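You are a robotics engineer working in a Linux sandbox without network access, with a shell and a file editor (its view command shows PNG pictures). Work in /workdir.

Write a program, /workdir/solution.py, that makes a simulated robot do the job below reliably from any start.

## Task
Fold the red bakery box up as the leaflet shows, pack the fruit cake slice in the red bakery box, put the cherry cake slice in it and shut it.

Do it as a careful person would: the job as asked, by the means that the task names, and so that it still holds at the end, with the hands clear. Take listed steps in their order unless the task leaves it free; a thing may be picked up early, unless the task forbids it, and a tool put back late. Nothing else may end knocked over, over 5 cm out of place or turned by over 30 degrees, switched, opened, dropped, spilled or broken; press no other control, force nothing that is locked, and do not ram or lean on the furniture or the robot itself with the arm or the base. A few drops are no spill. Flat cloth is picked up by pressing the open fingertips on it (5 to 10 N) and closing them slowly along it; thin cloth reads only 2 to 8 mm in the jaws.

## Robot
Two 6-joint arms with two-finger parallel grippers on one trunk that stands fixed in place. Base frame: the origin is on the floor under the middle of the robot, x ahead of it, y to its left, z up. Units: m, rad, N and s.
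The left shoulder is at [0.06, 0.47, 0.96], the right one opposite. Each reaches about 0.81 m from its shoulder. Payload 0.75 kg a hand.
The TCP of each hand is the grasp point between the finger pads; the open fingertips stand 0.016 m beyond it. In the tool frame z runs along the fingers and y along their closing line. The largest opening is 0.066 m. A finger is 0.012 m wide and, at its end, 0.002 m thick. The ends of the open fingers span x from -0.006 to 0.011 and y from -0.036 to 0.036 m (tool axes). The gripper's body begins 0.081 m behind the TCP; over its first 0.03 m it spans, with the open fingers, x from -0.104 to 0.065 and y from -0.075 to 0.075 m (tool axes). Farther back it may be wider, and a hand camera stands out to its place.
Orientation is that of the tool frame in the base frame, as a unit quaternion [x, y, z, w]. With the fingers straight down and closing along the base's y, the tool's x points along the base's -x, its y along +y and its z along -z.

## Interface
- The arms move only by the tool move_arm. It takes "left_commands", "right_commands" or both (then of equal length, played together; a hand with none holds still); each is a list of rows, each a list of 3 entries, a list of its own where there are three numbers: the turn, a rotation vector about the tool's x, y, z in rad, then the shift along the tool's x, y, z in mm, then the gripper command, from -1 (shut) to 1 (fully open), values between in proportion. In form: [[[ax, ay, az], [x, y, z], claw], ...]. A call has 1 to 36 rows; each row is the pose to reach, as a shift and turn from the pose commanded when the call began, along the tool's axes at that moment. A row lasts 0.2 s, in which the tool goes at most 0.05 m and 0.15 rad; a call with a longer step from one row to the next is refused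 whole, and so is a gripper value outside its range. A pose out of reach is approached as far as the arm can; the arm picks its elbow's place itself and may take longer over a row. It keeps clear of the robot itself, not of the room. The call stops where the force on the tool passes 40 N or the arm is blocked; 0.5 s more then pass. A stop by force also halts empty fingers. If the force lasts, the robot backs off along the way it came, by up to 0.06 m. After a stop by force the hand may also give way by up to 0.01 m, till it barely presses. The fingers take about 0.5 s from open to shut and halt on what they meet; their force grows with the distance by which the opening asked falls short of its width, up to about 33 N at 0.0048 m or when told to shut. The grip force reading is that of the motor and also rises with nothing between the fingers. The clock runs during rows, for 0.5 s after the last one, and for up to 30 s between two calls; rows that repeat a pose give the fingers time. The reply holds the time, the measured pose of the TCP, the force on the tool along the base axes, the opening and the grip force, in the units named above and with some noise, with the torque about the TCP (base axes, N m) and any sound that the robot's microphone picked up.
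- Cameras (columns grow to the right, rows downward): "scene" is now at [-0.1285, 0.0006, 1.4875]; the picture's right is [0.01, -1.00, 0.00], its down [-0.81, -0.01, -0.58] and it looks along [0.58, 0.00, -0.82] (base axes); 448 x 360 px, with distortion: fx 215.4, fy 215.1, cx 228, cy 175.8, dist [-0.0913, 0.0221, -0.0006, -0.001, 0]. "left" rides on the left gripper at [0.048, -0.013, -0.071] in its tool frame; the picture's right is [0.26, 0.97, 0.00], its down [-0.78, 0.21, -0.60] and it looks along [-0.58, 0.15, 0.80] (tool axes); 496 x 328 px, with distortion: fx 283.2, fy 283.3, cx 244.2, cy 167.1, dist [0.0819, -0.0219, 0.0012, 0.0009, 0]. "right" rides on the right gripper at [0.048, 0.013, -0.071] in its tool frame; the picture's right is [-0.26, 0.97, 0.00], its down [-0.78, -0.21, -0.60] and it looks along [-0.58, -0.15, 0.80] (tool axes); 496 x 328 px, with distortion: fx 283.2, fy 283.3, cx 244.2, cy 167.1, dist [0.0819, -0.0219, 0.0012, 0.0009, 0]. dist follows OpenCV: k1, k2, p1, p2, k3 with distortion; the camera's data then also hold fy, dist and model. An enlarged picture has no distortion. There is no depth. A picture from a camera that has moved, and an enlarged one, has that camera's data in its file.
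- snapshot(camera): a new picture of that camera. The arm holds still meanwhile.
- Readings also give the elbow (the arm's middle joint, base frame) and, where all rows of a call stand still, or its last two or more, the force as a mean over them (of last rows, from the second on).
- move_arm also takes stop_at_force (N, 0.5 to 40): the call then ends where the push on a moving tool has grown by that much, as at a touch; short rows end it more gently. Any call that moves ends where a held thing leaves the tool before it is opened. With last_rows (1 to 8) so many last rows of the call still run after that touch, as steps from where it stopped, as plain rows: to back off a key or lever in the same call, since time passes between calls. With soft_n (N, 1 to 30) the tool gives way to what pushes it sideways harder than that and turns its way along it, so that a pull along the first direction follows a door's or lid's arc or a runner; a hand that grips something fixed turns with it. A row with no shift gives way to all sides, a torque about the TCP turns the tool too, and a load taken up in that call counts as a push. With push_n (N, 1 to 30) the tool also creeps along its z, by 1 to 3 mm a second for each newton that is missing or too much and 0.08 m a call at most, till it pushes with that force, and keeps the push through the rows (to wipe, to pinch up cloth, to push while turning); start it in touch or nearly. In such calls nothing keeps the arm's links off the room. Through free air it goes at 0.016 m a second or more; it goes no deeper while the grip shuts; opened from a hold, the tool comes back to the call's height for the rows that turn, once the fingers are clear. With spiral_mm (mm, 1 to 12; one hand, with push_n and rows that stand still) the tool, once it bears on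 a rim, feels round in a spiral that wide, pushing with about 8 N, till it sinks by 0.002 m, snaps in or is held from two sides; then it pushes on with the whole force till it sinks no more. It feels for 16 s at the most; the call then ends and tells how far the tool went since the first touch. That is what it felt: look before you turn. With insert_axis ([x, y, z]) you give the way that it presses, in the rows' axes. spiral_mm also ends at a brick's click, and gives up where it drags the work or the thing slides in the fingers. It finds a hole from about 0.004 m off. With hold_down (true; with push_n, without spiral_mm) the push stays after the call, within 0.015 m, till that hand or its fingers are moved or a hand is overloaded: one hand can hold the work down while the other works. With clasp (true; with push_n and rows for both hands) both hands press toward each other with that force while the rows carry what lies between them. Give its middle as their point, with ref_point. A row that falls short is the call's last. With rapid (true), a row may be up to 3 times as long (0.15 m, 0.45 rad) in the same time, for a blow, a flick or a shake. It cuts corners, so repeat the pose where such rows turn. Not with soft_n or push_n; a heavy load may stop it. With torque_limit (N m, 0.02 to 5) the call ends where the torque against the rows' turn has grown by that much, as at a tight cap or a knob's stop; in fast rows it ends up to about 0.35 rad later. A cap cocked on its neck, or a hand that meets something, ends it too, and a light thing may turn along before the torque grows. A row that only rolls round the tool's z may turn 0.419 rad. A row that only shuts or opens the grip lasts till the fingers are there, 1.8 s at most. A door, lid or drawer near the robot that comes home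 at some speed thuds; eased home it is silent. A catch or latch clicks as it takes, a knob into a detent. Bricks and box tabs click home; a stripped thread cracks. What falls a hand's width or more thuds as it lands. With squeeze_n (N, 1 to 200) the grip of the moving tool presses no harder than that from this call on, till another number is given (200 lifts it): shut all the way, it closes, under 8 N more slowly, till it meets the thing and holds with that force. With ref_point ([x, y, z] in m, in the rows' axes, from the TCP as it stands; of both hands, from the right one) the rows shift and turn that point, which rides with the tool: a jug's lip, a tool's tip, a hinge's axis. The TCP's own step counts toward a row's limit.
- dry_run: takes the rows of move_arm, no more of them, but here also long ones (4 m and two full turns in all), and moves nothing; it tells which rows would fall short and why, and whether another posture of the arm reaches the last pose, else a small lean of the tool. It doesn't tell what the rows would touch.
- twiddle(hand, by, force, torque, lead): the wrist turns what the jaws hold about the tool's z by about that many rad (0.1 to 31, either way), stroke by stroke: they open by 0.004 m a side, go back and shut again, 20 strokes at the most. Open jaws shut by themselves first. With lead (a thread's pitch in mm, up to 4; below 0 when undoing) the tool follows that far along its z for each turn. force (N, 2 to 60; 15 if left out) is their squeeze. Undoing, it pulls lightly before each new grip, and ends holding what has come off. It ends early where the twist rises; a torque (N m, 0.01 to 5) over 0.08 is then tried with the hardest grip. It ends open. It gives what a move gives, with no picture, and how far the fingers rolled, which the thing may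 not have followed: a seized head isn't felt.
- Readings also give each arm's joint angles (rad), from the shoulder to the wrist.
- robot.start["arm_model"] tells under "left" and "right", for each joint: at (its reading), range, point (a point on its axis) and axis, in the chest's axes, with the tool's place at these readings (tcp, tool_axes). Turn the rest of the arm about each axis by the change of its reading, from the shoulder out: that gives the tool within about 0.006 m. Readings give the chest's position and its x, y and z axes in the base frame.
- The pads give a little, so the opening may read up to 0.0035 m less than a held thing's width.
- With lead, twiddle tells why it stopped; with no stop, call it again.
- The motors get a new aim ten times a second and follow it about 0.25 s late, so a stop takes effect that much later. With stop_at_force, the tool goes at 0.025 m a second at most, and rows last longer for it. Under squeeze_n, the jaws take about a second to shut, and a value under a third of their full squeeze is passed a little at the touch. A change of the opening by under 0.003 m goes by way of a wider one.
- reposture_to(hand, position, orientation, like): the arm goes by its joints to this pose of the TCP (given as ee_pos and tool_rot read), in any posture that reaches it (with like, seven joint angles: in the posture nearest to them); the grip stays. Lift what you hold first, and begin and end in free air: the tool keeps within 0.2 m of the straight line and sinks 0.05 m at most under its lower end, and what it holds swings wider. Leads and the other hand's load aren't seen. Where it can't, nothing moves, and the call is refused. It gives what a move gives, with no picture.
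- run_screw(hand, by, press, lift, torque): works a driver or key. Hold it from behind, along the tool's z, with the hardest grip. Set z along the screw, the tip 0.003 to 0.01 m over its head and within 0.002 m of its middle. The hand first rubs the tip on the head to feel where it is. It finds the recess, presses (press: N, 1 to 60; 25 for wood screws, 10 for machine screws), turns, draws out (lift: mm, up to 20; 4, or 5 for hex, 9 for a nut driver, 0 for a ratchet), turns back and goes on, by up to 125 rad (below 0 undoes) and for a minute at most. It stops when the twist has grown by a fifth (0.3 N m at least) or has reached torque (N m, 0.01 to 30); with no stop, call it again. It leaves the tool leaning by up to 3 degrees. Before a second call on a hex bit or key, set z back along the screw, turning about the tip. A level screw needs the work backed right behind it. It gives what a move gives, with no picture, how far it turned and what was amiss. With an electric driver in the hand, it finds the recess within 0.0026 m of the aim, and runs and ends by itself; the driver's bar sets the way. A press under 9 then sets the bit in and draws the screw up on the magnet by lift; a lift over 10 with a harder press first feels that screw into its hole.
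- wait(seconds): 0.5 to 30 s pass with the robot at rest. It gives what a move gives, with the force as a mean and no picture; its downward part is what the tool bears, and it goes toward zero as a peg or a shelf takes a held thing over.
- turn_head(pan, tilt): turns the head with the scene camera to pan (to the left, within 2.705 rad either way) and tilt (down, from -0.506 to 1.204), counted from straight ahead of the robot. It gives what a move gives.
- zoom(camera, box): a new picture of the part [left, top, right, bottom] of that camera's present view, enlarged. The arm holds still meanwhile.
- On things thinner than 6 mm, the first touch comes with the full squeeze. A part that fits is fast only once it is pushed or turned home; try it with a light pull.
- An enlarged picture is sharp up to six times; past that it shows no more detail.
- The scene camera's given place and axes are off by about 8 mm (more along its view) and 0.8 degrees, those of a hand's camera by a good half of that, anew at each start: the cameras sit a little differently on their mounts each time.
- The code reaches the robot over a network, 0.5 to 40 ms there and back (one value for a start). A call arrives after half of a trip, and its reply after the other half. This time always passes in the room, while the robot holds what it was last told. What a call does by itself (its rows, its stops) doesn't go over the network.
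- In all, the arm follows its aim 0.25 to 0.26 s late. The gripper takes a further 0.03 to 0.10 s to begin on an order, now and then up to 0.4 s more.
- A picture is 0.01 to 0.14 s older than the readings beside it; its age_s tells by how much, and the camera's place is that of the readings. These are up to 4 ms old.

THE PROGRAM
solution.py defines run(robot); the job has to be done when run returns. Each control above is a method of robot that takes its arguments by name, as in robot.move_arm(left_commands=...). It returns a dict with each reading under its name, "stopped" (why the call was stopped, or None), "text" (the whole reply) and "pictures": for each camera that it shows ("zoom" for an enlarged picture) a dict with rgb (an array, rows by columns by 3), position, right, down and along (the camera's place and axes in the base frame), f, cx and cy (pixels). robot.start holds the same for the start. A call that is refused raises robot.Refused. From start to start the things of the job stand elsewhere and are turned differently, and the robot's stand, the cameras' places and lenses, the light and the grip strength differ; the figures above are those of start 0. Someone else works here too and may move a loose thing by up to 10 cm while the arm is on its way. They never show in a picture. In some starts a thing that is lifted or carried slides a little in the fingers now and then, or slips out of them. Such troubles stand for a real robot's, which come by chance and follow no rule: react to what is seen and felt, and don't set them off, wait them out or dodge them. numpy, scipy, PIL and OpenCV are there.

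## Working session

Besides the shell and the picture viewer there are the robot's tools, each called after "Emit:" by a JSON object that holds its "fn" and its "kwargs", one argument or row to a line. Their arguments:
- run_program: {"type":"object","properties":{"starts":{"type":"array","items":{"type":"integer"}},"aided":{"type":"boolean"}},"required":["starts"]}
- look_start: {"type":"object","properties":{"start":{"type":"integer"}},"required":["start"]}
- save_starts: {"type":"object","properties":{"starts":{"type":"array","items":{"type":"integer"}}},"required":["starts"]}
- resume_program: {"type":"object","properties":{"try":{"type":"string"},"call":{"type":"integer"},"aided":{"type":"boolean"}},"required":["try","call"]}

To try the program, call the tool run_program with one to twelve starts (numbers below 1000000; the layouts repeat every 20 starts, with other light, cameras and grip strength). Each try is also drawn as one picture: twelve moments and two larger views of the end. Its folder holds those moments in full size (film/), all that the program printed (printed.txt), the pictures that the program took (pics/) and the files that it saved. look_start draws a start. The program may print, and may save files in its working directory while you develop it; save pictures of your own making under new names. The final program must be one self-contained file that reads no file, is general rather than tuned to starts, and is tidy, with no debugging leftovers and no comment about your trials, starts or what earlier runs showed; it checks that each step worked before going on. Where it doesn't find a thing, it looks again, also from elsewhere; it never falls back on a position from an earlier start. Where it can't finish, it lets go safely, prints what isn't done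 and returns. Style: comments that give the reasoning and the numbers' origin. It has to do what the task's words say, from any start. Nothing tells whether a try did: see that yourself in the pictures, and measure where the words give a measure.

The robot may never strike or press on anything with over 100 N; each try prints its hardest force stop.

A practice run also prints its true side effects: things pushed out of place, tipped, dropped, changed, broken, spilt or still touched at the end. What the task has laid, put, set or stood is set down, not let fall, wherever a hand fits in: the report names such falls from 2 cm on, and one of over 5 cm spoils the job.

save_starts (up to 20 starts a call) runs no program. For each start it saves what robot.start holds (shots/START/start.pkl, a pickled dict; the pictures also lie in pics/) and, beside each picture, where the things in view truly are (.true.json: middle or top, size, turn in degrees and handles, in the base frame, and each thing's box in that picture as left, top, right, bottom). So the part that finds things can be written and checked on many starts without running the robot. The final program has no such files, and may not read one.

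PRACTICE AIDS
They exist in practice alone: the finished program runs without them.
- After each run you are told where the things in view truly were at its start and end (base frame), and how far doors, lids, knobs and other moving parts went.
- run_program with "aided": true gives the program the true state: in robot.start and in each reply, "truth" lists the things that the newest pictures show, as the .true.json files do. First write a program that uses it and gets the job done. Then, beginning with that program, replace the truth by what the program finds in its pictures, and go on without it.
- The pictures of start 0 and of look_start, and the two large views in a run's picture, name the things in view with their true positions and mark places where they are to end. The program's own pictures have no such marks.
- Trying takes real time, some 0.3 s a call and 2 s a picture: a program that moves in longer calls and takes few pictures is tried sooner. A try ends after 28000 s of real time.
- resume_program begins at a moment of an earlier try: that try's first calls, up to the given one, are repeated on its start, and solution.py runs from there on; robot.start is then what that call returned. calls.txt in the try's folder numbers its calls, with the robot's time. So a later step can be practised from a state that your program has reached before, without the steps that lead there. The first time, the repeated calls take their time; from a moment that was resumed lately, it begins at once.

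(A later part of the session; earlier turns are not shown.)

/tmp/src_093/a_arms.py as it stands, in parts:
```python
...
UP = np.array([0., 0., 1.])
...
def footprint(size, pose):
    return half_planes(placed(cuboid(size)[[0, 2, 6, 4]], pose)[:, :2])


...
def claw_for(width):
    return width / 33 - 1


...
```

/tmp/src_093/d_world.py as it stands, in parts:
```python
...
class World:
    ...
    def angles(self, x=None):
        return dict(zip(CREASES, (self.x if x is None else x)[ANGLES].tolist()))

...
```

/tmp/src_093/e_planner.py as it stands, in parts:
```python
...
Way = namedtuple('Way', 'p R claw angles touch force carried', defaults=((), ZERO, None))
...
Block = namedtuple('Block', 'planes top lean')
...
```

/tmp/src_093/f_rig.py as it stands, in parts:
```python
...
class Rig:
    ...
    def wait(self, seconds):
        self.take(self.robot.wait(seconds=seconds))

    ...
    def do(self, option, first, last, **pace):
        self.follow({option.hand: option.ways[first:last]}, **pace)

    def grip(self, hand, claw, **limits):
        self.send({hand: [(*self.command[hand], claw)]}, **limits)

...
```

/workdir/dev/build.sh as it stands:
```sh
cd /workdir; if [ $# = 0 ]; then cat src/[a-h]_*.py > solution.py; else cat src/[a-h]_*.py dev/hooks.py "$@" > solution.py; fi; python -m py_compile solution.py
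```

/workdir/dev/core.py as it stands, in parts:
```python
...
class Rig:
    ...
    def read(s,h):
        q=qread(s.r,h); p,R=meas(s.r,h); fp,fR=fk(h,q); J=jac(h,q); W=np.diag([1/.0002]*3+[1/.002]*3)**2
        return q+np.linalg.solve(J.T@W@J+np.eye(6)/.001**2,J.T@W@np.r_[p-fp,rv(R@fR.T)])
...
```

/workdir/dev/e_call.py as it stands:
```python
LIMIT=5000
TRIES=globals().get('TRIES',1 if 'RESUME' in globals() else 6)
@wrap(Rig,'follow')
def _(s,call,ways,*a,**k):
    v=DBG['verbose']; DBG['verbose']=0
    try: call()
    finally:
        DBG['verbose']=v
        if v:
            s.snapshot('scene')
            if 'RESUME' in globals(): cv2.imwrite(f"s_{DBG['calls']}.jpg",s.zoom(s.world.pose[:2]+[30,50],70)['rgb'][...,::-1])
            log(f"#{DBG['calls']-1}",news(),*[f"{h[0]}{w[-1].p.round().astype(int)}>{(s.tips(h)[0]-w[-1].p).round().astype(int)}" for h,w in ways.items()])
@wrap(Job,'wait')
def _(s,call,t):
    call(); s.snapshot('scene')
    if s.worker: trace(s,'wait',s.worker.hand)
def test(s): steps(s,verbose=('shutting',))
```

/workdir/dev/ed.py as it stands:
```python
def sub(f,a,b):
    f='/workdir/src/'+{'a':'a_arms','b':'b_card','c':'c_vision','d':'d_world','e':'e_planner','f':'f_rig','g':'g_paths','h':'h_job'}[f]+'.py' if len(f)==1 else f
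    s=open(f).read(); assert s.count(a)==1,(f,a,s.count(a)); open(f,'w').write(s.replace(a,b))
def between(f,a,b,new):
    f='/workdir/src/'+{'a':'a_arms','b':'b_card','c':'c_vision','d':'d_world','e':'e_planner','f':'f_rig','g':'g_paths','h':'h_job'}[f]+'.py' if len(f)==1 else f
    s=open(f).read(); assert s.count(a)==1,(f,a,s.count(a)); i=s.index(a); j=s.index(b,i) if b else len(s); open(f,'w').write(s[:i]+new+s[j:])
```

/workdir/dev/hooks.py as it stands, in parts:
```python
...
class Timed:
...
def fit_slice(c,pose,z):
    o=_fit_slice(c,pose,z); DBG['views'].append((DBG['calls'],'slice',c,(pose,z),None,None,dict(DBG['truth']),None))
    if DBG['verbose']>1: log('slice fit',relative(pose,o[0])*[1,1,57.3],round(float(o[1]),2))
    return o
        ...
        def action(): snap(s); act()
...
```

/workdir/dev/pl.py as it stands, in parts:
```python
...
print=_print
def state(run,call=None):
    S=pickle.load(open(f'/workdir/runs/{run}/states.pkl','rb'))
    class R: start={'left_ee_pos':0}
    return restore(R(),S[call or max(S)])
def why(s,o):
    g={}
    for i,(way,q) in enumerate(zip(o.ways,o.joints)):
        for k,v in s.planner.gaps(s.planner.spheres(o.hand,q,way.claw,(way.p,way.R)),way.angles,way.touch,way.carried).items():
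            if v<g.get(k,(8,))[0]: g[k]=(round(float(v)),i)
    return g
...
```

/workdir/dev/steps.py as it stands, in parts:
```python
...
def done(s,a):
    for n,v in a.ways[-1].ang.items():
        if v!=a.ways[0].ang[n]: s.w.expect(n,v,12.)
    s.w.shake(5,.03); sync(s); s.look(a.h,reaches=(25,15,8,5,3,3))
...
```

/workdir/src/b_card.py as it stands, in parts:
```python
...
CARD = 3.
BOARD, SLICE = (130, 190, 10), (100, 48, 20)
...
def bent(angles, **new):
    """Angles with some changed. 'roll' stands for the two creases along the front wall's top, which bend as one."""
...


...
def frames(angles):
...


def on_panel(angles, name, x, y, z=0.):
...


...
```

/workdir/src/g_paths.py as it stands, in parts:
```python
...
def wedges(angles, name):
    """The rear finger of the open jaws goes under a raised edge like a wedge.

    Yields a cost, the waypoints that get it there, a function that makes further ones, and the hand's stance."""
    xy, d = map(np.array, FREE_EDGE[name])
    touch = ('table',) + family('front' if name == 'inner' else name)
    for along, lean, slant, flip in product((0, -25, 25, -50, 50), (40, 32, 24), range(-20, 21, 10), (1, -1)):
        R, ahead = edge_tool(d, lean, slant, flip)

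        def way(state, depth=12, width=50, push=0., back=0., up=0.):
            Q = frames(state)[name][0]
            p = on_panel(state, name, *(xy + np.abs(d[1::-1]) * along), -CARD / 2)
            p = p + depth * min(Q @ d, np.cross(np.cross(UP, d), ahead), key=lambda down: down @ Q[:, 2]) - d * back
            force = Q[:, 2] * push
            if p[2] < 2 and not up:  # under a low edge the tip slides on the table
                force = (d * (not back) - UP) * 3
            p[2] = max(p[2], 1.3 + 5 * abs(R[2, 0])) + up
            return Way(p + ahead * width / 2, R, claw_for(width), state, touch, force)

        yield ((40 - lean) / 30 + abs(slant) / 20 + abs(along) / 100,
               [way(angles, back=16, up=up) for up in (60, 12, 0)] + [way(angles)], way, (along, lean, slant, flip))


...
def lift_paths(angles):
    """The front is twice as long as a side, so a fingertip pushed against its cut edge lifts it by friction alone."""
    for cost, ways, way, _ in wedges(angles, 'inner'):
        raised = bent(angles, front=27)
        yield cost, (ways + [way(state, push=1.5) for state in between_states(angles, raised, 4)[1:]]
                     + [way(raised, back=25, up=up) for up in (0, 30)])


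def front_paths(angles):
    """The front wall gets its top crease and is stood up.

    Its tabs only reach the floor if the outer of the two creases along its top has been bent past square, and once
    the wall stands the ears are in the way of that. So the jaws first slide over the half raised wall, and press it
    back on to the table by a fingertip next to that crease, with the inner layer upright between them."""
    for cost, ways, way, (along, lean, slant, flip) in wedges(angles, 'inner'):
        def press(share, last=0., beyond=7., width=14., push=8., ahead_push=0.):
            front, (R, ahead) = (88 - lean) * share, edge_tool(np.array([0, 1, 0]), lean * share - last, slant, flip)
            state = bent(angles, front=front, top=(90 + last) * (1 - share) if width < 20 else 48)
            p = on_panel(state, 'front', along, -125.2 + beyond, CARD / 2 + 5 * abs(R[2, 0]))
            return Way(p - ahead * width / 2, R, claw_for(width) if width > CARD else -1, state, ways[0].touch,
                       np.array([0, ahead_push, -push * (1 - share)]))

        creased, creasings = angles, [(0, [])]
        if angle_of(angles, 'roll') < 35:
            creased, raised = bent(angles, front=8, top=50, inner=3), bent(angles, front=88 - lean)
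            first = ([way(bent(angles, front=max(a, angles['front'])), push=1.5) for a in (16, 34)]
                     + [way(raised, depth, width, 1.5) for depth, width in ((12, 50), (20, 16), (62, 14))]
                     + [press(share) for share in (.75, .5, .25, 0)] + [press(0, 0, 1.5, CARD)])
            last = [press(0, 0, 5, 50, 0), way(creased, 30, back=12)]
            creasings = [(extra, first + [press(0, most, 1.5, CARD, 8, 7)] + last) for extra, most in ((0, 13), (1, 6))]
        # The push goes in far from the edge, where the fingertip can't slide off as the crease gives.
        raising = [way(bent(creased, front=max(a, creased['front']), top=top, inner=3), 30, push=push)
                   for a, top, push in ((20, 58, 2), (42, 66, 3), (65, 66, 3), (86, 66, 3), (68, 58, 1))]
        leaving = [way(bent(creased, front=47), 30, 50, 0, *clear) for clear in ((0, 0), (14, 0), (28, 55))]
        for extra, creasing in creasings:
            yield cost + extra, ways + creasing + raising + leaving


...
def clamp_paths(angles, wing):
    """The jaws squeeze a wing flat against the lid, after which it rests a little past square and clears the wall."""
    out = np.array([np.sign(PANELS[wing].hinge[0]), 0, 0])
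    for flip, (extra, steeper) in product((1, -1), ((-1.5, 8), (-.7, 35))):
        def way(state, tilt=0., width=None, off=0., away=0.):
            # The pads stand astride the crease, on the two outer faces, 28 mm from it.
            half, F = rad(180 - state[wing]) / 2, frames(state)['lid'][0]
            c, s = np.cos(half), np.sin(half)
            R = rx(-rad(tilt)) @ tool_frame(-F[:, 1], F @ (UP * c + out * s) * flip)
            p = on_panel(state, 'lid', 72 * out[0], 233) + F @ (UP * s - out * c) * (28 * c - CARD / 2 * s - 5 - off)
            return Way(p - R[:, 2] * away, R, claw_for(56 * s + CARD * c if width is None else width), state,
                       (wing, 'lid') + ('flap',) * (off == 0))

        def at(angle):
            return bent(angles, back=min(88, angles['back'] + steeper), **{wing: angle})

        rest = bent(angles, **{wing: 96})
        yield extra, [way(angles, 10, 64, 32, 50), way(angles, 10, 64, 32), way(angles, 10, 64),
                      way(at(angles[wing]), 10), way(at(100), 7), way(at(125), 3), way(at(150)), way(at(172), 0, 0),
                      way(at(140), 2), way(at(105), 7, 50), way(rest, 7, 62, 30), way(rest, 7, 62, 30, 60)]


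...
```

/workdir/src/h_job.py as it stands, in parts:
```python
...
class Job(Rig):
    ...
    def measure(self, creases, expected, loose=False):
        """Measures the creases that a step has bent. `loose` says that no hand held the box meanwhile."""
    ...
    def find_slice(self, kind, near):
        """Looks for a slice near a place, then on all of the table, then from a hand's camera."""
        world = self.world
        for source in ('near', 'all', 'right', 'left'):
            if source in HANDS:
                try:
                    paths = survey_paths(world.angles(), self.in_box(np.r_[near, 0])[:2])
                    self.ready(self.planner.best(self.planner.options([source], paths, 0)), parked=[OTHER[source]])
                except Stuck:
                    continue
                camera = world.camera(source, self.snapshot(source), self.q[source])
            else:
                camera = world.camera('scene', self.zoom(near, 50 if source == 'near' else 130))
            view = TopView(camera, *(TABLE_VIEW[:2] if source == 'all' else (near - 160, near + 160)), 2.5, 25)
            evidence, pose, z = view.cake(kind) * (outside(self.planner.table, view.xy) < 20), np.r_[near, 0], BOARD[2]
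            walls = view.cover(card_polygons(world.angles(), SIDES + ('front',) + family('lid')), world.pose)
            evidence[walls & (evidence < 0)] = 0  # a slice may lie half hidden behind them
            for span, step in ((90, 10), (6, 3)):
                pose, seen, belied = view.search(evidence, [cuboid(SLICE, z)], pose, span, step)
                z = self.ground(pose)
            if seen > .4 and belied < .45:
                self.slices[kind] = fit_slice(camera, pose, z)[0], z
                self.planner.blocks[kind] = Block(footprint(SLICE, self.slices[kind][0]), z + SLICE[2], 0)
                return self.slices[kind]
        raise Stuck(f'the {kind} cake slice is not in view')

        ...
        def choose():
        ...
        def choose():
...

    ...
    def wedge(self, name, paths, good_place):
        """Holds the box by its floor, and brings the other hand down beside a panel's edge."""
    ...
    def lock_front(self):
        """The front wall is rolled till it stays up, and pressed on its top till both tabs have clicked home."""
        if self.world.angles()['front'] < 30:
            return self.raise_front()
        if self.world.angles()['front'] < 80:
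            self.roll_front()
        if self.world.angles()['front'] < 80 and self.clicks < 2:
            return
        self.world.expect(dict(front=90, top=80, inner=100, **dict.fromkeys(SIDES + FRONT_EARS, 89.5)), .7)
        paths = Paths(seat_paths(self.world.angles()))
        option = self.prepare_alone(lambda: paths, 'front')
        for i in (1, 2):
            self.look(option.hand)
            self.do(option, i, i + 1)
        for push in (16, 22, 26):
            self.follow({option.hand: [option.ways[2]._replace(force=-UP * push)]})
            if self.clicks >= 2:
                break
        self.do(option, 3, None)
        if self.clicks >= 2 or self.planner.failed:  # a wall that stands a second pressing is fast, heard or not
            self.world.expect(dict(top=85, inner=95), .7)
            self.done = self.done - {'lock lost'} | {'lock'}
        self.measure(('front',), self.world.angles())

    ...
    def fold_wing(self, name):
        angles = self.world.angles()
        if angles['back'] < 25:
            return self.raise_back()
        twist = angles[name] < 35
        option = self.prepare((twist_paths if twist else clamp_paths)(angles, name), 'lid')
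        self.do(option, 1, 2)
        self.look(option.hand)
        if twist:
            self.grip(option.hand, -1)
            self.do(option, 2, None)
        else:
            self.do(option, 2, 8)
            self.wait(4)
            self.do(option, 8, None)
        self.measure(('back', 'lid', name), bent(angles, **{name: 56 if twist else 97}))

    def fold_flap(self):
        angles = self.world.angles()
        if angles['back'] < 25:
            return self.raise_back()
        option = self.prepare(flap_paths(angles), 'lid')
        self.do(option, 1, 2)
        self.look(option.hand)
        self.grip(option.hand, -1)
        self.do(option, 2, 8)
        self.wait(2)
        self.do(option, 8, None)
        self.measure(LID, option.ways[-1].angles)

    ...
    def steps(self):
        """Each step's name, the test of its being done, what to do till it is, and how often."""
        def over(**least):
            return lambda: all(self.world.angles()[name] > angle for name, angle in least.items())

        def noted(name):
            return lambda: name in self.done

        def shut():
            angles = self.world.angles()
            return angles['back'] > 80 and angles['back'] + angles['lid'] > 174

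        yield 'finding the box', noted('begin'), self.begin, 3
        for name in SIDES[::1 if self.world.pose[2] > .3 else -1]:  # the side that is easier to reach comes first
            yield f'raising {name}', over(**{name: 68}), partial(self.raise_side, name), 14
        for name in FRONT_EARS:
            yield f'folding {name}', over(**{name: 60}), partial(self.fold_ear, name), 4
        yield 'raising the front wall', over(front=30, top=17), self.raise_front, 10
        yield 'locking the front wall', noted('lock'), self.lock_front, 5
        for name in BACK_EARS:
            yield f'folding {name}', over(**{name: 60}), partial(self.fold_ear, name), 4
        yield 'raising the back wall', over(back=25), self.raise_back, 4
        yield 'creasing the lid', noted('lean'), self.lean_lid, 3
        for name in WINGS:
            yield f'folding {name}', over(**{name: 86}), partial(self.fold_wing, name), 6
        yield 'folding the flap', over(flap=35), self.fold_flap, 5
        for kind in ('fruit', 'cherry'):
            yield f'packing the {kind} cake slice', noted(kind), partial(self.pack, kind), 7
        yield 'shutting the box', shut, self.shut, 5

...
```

```bash
cd /workdir; cp -r src /tmp/src_108; python - <<'E'
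exec(open('/workdir/dev/ed.py').read())
between('g',"        def way(state, depth=12, width=50, push=0., back=0., up=0.):","        yield ((40 - lean) / 30",
'''        def way(state, depth=12, width=50, push=0., back=0., up=0.):
            Q, lowest = frames(state)[name][0], 1.3 + 5 * abs(R[2, 0])
            edge = on_panel(state, name, *(xy + np.abs(d[1::-1]) * along), -CARD / 2)
            under = min(Q @ d, np.cross(np.cross(UP, d), ahead), key=lambda down: down @ Q[:, 2])
            p, force = edge + depth * under, Q[:, 2] * push
            if p[2] < lowest:  # on the table the wedge jams if driven on, so it is only brought to bear on the edge
                p = edge + under * max(0, edge[2] - lowest) / -under[2] + d * 2.5
                p[2], force = lowest, (d * 5 * (not back) - UP * 3) * (not up)
            return Way(p - d * back + UP * up + ahead * width / 2, R, claw_for(width), state, touch, force)

''')
between('g',"        raised = bent(angles, front=27)","def front_paths",
'''        # The push is a force, since the arm is four times as stiff one way as another. It eases as the card curls.
        lifting = [way(bent(angles, front=front), depth, push=1.5)._replace(force=np.array([0, push, 1.5]))
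                   for front, depth, push in ((5, 4, 6), (11, 5, 6), (17, 8, 4), (24, 12, 2), (31, 12, 1))]
        yield cost, ways + lifting + [way(lifting[-1].angles, back=25, up=up) for up in (0, 30)]


''')
sub('g','''        # The push goes in far from the edge, where the fingertip can't slide off as the crease gives.
        raising = [way(bent(creased, front=max(a, creased['front']), top=top, inner=3), 30, push=push)
                   for a, top, push in ((20, 58, 2), (42, 66, 3), (65, 66, 3), (86, 66, 3), (68, 58, 1))]
        leaving = [way(bent(creased, front=47), 30, 50, 0, *clear) for clear in ((0, 0), (14, 0), (28, 55))]''',
'''        # The push goes in close to the new crease, or that gives instead of the wall.
        raising = [way(bent(creased, front=max(a, creased['front']), top=top, inner=3), 41, 58, push)
                   for a, top, push in ((20, 55, 2), (42, 59, 3), (65, 61, 3), (87, 62, 3), (68, 56, 1))]
        leaving = [way(bent(creased, front=47), 41, 58, 0, *clear) for clear in ((0, 0), (14, 0), (28, 55))]''')
sub('g',"[5 * abs(R[2, 0])) + up","") if 0 else None
sub('g',"def way(state, tilt=0., width=None, off=0., away=0.):\n            # The pads stand astride the crease, on the two outer faces, 28 mm from it.",
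"def way(state, tilt=0., width=None, off=0., away=0., push=0.):\n            # The pads stand astride the crease, on the two outer faces, 28 mm from it. The blunt corner tends to\n            # slip out of them, and the box yields, so the hand pushes after it.")
sub('g','''            p = on_panel(state, 'lid', 72 * out[0], 233) + F @ (UP * s - out * c) * (28 * c - CARD / 2 * s - 5 - off)
''','''            inwards = F @ (UP * s - out * c)
            p = on_panel(state, 'lid', 72 * out[0], 233) + inwards * (28 * c - CARD / 2 * s - 5 - off)
''')
sub('g',"(wing, 'lid') + ('flap',) * (off == 0))","(wing, 'lid') + ('flap',) * (off == 0), inwards * push)")
sub('g','''                      way(at(angles[wing]), 10), way(at(100), 7), way(at(125), 3), way(at(150)), way(at(172), 0, 0),
                      way(at(140), 2), way(at(105), 7, 50), way(rest, 7, 62, 30), way(rest, 7, 62, 30, 60)]''',
'''                      way(at(angles[wing]), 10, push=5), way(at(100), 7, push=8), way(at(125), 3, push=7),
                      way(at(150), push=4), way(at(172), 0, 0, push=2), way(at(140), 2), way(at(105), 7, 50),
                      way(rest, 7, 62, 30), way(rest, 7, 62, 30, 60)]''')
between('h',"        if twist:\n            self.grip(option.hand, -1)","    def fold_flap",
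'''        if twist:
            self.grip(option.hand, -1)
            self.do(option, 2, None)
            return self.measure(('back', 'lid', name), bent(angles, **{name: 56}))
        self.do(option, 2, 8)
        self.wait(4)
        # A wing's outline hardly shows its angle, but the jaws do: two layers lying flat read under 6.3 mm.
        width = self.width(option.hand)
        self.do(option, 8, None)
        rest = angles[name] if width < 1.5 else 97 if width < 6.3 else 84
        self.measure(('back', 'lid', name), bent(angles, **{name: rest}))
        if rest > 90 and self.world.angles()[name] > 80:
            self.done.add(name)

''')
sub('h',"yield f'folding {name}', over(**{name: 86}), partial(self.fold_wing, name), 6","yield f'folding {name}', noted(name), partial(self.fold_wing, name), 7")
sub('h',"over(front=30, top=17)","over(front=38, top=17)")
sub('h',"if self.world.angles()['front'] < 30:","if self.world.angles()['front'] < 38:")
sub('h',"self.slices[kind] = fit_slice(camera, pose, z)[0], z\n                self.planner.blocks[kind] = Block(footprint(SLICE, self.slices[kind][0]), z + SLICE[2], 0)",
"for _ in range(2):  # colour alone can be off by more than one fit's reach\n                    pose = fit_slice(camera, pose, z)[0]\n                self.slices[kind] = pose, z\n                self.planner.blocks[kind] = Block(footprint(SLICE, pose), z + SLICE[2], 0)")
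E
cat src/e_planner.py; cat dev/pl.py
```

```text
# ------------------------------------------------------------------------------------------------- the planner

# A waypoint in the box frame: fingertip pose, gripper command, the creases' angles at that moment, what the fingers
# may touch, the force to press with, and how far the box has been carried along.
Way = namedtuple('Way', 'p R claw angles touch force carried', defaults=((), ZERO, None))
# Something to keep clear of: its outline, its height, and how far it draws back per mm of height.
Block = namedtuple('Block', 'planes top lean')


class Paths:
    """A family of hand paths (cost, waypoints) that would all do one job, stacked for testing them at once."""

    def __init__(self, paths):
        groups = {}
        for path in paths:
            groups.setdefault(len(path[1]), []).append(path)
        self.groups = [(group, np.array([[w.p for w in ways] for _, ways in group]),
                        np.array([[w.R for w in ways] for _, ways in group])) for group in groups.values()]


class Option:
    """A path that one arm reaches."""

    def __init__(self, cost, hand, ways, joints, rough):
        self.cost, self.hand, self.ways, self.joints, self.rough = cost, hand, ways, joints, rough
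        self.spheres, self.gap = None, np.inf


def apart(first, second):
    return (cdist(first[:, :3], second[:, :3]) - first[:, 3:] - second[:, 3]).min()


def crowding(gap):
    return .12 * np.maximum(0, 25 - gap)


class Planner:
    """Chooses among paths and finds ways through free air. A cost of 1 is about 30 degrees of needless lean."""

    def __init__(self, world):
        self.world, self.blocks, self.table, self.failed = world, {}, None, []

    def spheres(self, hand, q, claw, pose=None):
        """Hand and forearm as spheres in the box frame."""
        (p, R), (Rb, origin) = pose or self.world.tips(hand, q), self.world.box()
        shape = hand_spheres(round(opening(claw)))
        elbow = Rb.T @ (SHOULDER[hand] + rz(q[0]) @ ry(q[1]) @ UPPER_ARM - origin) * 1000
        wrist = p - R[:, 2] * (WRIST_TO_TCP * 1000 + TIP[2])
        forearm = np.c_[wrist + np.outer(np.linspace(.1, 1, 8), elbow - wrist), np.full(8, 30.)]
        return np.vstack([np.c_[shape[:, :3] @ R.T + p, shape[:, 3]], forearm])

    def distance(self, name, points):
        planes, top, lean = self.blocks[name]
        out, over = outside(planes, points) + lean * points[:, 2], points[:, 2] - top
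        return np.hypot(np.maximum(out, 0), np.maximum(over, 0)) + np.minimum(np.maximum(out, over), 0)

    def room(self, pose, rim):
        """The clearance of the card's rim with the box at a pose. A flat lid may slide in under the trunk's top."""
        points = placed(rim, pose)
        return min([self.distance(name, points).min() for name in self.blocks]
                   + [points[points[:, 2] > 60, 0].min(initial=999) - TRUNK_X - 15, -outside(self.table, pose) - 70])

    def gaps(self, spheres, angles, touch=(), carried_to=None):
        """An arm's clearance from each thing. The fingers are allowed a little closer than the rest."""
        n, centres, r = FINGER_SPHERES, spheres[:, :3], spheres[:, 3]
        base, low = placed(centres, self.world.pose), centres[:, 2] - r
        trunk = np.hypot(np.maximum(base[:, 0] - TRUNK_X, 0), np.maximum(base[:, 2] - TRUNK_Z, 0)) - r
        found = {'trunk': trunk.min() - 12, 'table': low[n:].min()}
        if 'table' not in touch:
            found['table'] = min(found['table'], low[:n].min() + 6)
        elif centres[:n, 2].min() < 10:
            found['table edge'] = -outside(self.table, base[:n][centres[:n, 2] < 10]).max() - 5
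        for name in self.blocks:
            found[name] = (self.distance(name, base) - r)[n if name in touch else 0:].min()
        if carried_to is not None:
            centres = (centres - [*carried_to[:2], 0]) @ rz(carried_to[2])
        for name, (R, t) in frames(angles).items():
            if R[2, 2] < .9999 or t[2] > 2:  # a panel that lies flat counts as table
                local = (centres - t) @ R
                gap = np.hypot(np.maximum(outside(RIMS[name], local), 0), local[:, 2]) - CARD / 2 - r
                found[name] = gap[n:].min() if name in touch else min(gap[n:].min(), gap[:n].min() + 3)
        return found

    def options(self, hands, paths, sight=1.):
        """The paths that an arm reaches, the best first. `sight` is the worth of having the card in view."""
        found, rim = [], outline(self.world.angles())[::4]
        # A margin from the stops, from the stretched elbow and from the straight wrist, where the arm is unsteady.
        low = np.maximum(Q_LOW + .12, [-9, -9, .5, -2.3, .25, -9])
        high = np.minimum(Q_HIGH - [.12, .06, .12, .12, .12, .12], [9, 9, 9, 2.3, 9, 9])
        for (group, P, R), hand in product((paths if isinstance(paths, Paths) else Paths(paths)).groups, hands):
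            Q, mount = self.world.rough_joints(hand, P, R), self.world.mount[hand]
            reached = ((Q > low) & (Q < high)).all((1, 2)) & (np.abs(np.diff(Q, axis=1)).max((1, 2)) < 2.2)
            costs = (np.array([cost for cost, _ in group]) + 4 * np.maximum(0, .85 - Q[..., 2].min(1))
                     + 6 * np.maximum(0, Q[..., 1].max(1) - 1.08) + 3 * np.maximum(0, .6 - Q[..., 4].min(1))
                     + np.abs(Q[..., 3::2]).max(1) @ [.3, .12])
            for tried in self.failed:  # what has just failed gives way to something a little different
                if tried.hand == hand:
                    costs += .35 * ((norm(P[:, 1] - tried.ways[1].p, axis=1) < 12)
                                    & (norm(R[:, 1] - tried.ways[1].R, axis=(1, 2)) < .15))
            for i in np.flatnonzero(reached):
                if sight:
                    x, y, z = (((rim - P[i, 1]) @ R[i, 1] + TIP - mount['position']) @ axes_of(mount)).T
                    seen = (z > 30) & (np.abs(x) < .8 * z) & (y > -.55 * z) & (y < .25 * z)
                    costs[i] += 2 * sight * np.exp(-np.minimum(1, 150 / z[seen]).sum() / 10)
                rough = ROUGH_HAND[:, :3] @ R[i].transpose(0, 2, 1) + P[i][:, None]
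                found.append(Option(costs[i], hand, group[i][1], Q[i], rough))
        return sorted(found, key=lambda option: option.cost)

    def clear(self, option):
        """Whether an option keeps clear of the room and the box. A narrow passage adds to its cost."""
        if option.spheres is None:
            option.spheres = []
            for way, q in zip(option.ways[::-1], option.joints[::-1]):
                spheres = self.spheres(option.hand, q, way.claw, (way.p, way.R))
                option.spheres.insert(0, spheres)
                option.gap = min(option.gap, *self.gaps(spheres, way.angles, way.touch, way.carried).values())
                if option.gap < 3:
                    break
            option.cost += .25 * max(0, 14 - option.gap)
        return option.gap >= 3

    def best(self, options):
        found = min(islice(filter(self.clear, options), 12), key=lambda option: option.cost, default=None)
        if found is None:
            raise Stuck('no hand reaches')
        return found

    def pair(self, firsts, seconds, together=False, least=8., upto=None):
        """The best two options of different hands that keep clear of each other, and their cost.

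        The second stands at its last waypoint while the first passes its waypoints (`upto` so many), unless they
        move together."""
        best, limit, radii = None, 7., ROUGH_HAND[:, 3:] + ROUGH_HAND[:, 3]
        for hand in HANDS:
            others = [b for b in seconds if b.hand != hand]
            if not others:
                continue
            rough = np.array([b.rough if together else b.rough[-1:] for b in others])
            costs = np.array([b.cost for b in others])
            for a in firsts:
                if a.hand != hand or a.cost + costs.min() > limit or not self.clear(a):
                    continue
                near = np.flatnonzero(a.cost + costs < limit)
                if not len(near):
                    continue
                gaps = np.min([cdist(rough[near, k * together].reshape(-1, 3), at).reshape(-1, *radii.shape) - radii
                               for k, at in enumerate(a.rough[:upto])], axis=(0, 2, 3))
                bounds, tries = np.where(gaps > least + 6, a.cost + costs[near] + crowding(gaps - 8), np.inf), 0
                for j in np.argsort(bounds):
                    b = others[near[j]]
                    if bounds[j] >= limit or tries > 12:
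                        break
                    if not self.clear(b):
                        costs[near[j]] = np.inf
                        continue
                    tries += 1
                    gap = min(map(apart, a.spheres[:upto], b.spheres if together else repeat(b.spheres[-1])))
                    cost = a.cost + b.cost + crowding(gap)
                    if gap >= least and cost < limit:
                        best, limit = (a, b), cost - .1
        if best is None:
            raise Stuck('no room for both hands')
        return limit, best

    def route(self, hand, start, goal, claws, other):
        """Joint angles from start to goal that keep clear of the room, the box and the other arm, or None."""
        angles = self.world.angles()

        def raised(q, height):
            p, R = forward(hand, q)
            new = inverse(hand, p + UP * height, R)
            fine = new[2] > .45 and new[4] > .2 and (np.abs(new) < Q_HIGH - .05)[3:].all()
            return new if fine and np.abs(new - q).max() < .9 else q - [0, height / .45, 0, 0, 0, 0]

        def backed(q):
            p, R = forward(hand, q)
            new = inverse(hand, p - R[:, 2] * .04, R)
            return new if np.abs(new - q).max() < .6 else q

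        def gap(q, claw):
            spheres = self.spheres(hand, q, claw)
            return min(apart(spheres, other) - 5, *self.gaps(spheres, angles).values())

        if apart(self.spheres(hand, goal, claws[1]), other) < 6:
            return None
        first, last = gap(start, claws[0]), gap(goal, claws[1])
        detours = ([[], [raised(goal, .06)]] + [[raised(start, h), raised(goal, h)] for h in (.06, .12, .2)]
                   + [[raised(start, h), PARKED[hand] - [0, lift, 0, 0, 0, 0], raised(goal, h)]
                      for lift in (0, .3) for h in (.08, .2)]
                   + [[backed(start), raised(backed(start), h), raised(backed(goal), h), backed(goal)]
                      for h in (.06, .15)])
        for margin, detour in product((20, 8, 0), detours):
            line = joint_line(hand, [start] + detour + [goal])
            # Near its ends the way can be no wider than it is there. The jaws take four rows to move.
            if all(gap(q, claw) > min(margin, first - 2 + 4 * i, last - 2 + 4 * (len(line) - i))
                   for i, q in enumerate(line[:-1], 1) for claw in set(claws[i > 4:])):
                return line
        return None


def joint_line(hand, corners):
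    """Straight lines in joint space, in steps that fit a row."""
    line = []
    for a, b in zip(corners, corners[1:]):
        (p0, R0), (p1, R1) = forward(hand, a), forward(hand, b)
        count = int(max(norm(p1 - p0) / .04, norm(rotvec(R1 @ R0.T)) / .135, np.abs(b - a).max() / .15)) + 1
        line += list(np.linspace(a, b, count + 1)[1:])
    return line


# offline: job=state(run, call)
import sys,pickle,os
os.makedirs('/tmp/o',exist_ok=True)
src=''.join(open(f'/workdir/src/{f}').read() for f in sorted(os.listdir('/workdir/src')) if f.endswith('.py'))
cwd=os.getcwd(); os.chdir('/tmp/o'); exec(src+open('/workdir/dev/hooks.py').read()); os.chdir(cwd)
print=_print
def state(run,call=None):
    S=pickle.load(open(f'/workdir/runs/{run}/states.pkl','rb'))
    class R: start={'left_ee_pos':0}
    return restore(R(),S[call or max(S)])
def why(s,o):
    g={}
    for i,(way,q) in enumerate(zip(o.ways,o.joints)):
        for k,v in s.planner.gaps(s.planner.spheres(o.hand,q,way.claw,(way.p,way.R)),way.angles,way.touch,way.carried).items():
            if v<g.get(k,(8,))[0]: g[k]=(round(float(v)),i)
    return g
def plan_view(s,poses=(),sc=.62):
    im=np.full((int(700*sc),int(900*sc),3),255,np.uint8)
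    def px(p): p=np.asarray(p,float); return np.c_[(620-p[:,1])*sc,(800-p[:,0])*sc].astype(np.int32)
    g=np.stack(np.meshgrid(620-np.arange(im.shape[1])/sc,800-np.arange(im.shape[0])/sc),-1)[...,::-1]
    im[outside(s.planner.table,g.reshape(-1,2)).reshape(im.shape[:2])<0]=220
    for k,b in s.planner.blocks.items(): im[outside(b.planes,g.reshape(-1,2)).reshape(im.shape[:2])<0]=(200,160,90)
    im[g[...,0]<TRUNK_X]//=2
    for h in HANDS:
        for r in (595,730): cv2.circle(im,tuple(px([SHOULDER[h][:2]*1000])[0].tolist()),int(r*sc),(0,0,255) if h=='right' else (0,160,0),1)
    for pose,col in [(s.world.pose,(200,0,0))]+[(np.array(p)*[1,1,np.pi/180],(160,0,200)) for p in poses]:
        for P in card_polygons(s.world.angles()): cv2.polylines(im,[px(placed(P,pose))],True,col,1)
    return im
def grid(ims,cols,name='m'):
    h,w=max(i.shape[0] for i in ims),max(i.shape[1] for i in ims); rows=-(-len(ims)//cols); o=np.zeros((rows*h,cols*w,3),np.uint8)
    for k,i in enumerate(ims): o[k//cols*h:k//cols*h+i.shape[0],k%cols*w:k%cols*w+i.shape[1]]=i if i.ndim==3 else i[...,None]
    cv2.imwrite(f'/workdir/pics/{name}.png',o[...,::-1])
```

```bash
cd /workdir; cat > dev/cost.py <<'E'
exec(open('/workdir/dev/pl.py').read())
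class Out(Exception): pass
def cost(run,call,action):
    s=state(run,call); s.holder=None
    def arrange(choose,*a):
        try: c,o=choose(); print(run,call,round(c,2),*map(describe,o if isinstance(o,tuple) else [o]),why(s,o[0] if isinstance(o,tuple) else o))
        except Stuck as e: print(run,call,e)
        raise Out
    s.arrange=arrange
    try: action(s)
    except Out: pass
E
cat > /tmp/t3.py <<'E'
exec(open('/workdir/dev/cost.py').read())
for r,c in (('79',230),('60',226),('64',196),('66',188),('69',186),('77',196),('78',255),('61',287)):
    cost('108_start'+r,c,lambda s:s.wedge('inner',front_paths(s.world.angles()),'front'))
E
python /tmp/t3.py
```

```text
108_start79 230 3.03 r2.3/g9/az90t40[-50,-174,17] l0.7/g34/az-90t12[0,30,4] {}
108_start60 226 3.44 r2.5/g12/az90t40[-25,-171,17] l0.7/g27/az-120t12[0,30,4] {}
108_start64 196 3.3 r2.4/g12/az90t40[-25,-169,17] l0.7/g27/az-120t12[0,30,4] {}
108_start66 188 3.64 r2.4/g12/az90t40[25,-170,18] l0.7/g27/az-60t12[0,30,4] {}
108_start69 186 3.5 r2.7/g12/az90t40[-25,-169,17] l0.7/g34/az-90t12[0,30,4] {}
108_start77 196 3.29 r2.4/g12/az90t40[-25,-171,17] l0.7/g28/az-120t12[0,30,4] {}
108_start78 255 3.46 r2.5/g12/az90t40[25,-168,17] l0.8/g23/az-120t12[0,30,4] {}
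108_start61 287 2.44 r1.9/g10/az90t40[-50,-122,86] l0.5/g20/az0t0[0,30,3] {}
```

```bash
cd /workdir; sed -i "s/verbose=('shutting',)/verbose=()/" dev/e_call.py; sed -i "s/else 6)/else 10)/" dev/e_call.py; sh dev/build.sh dev/e_call.py
```

```text
(no output)
```

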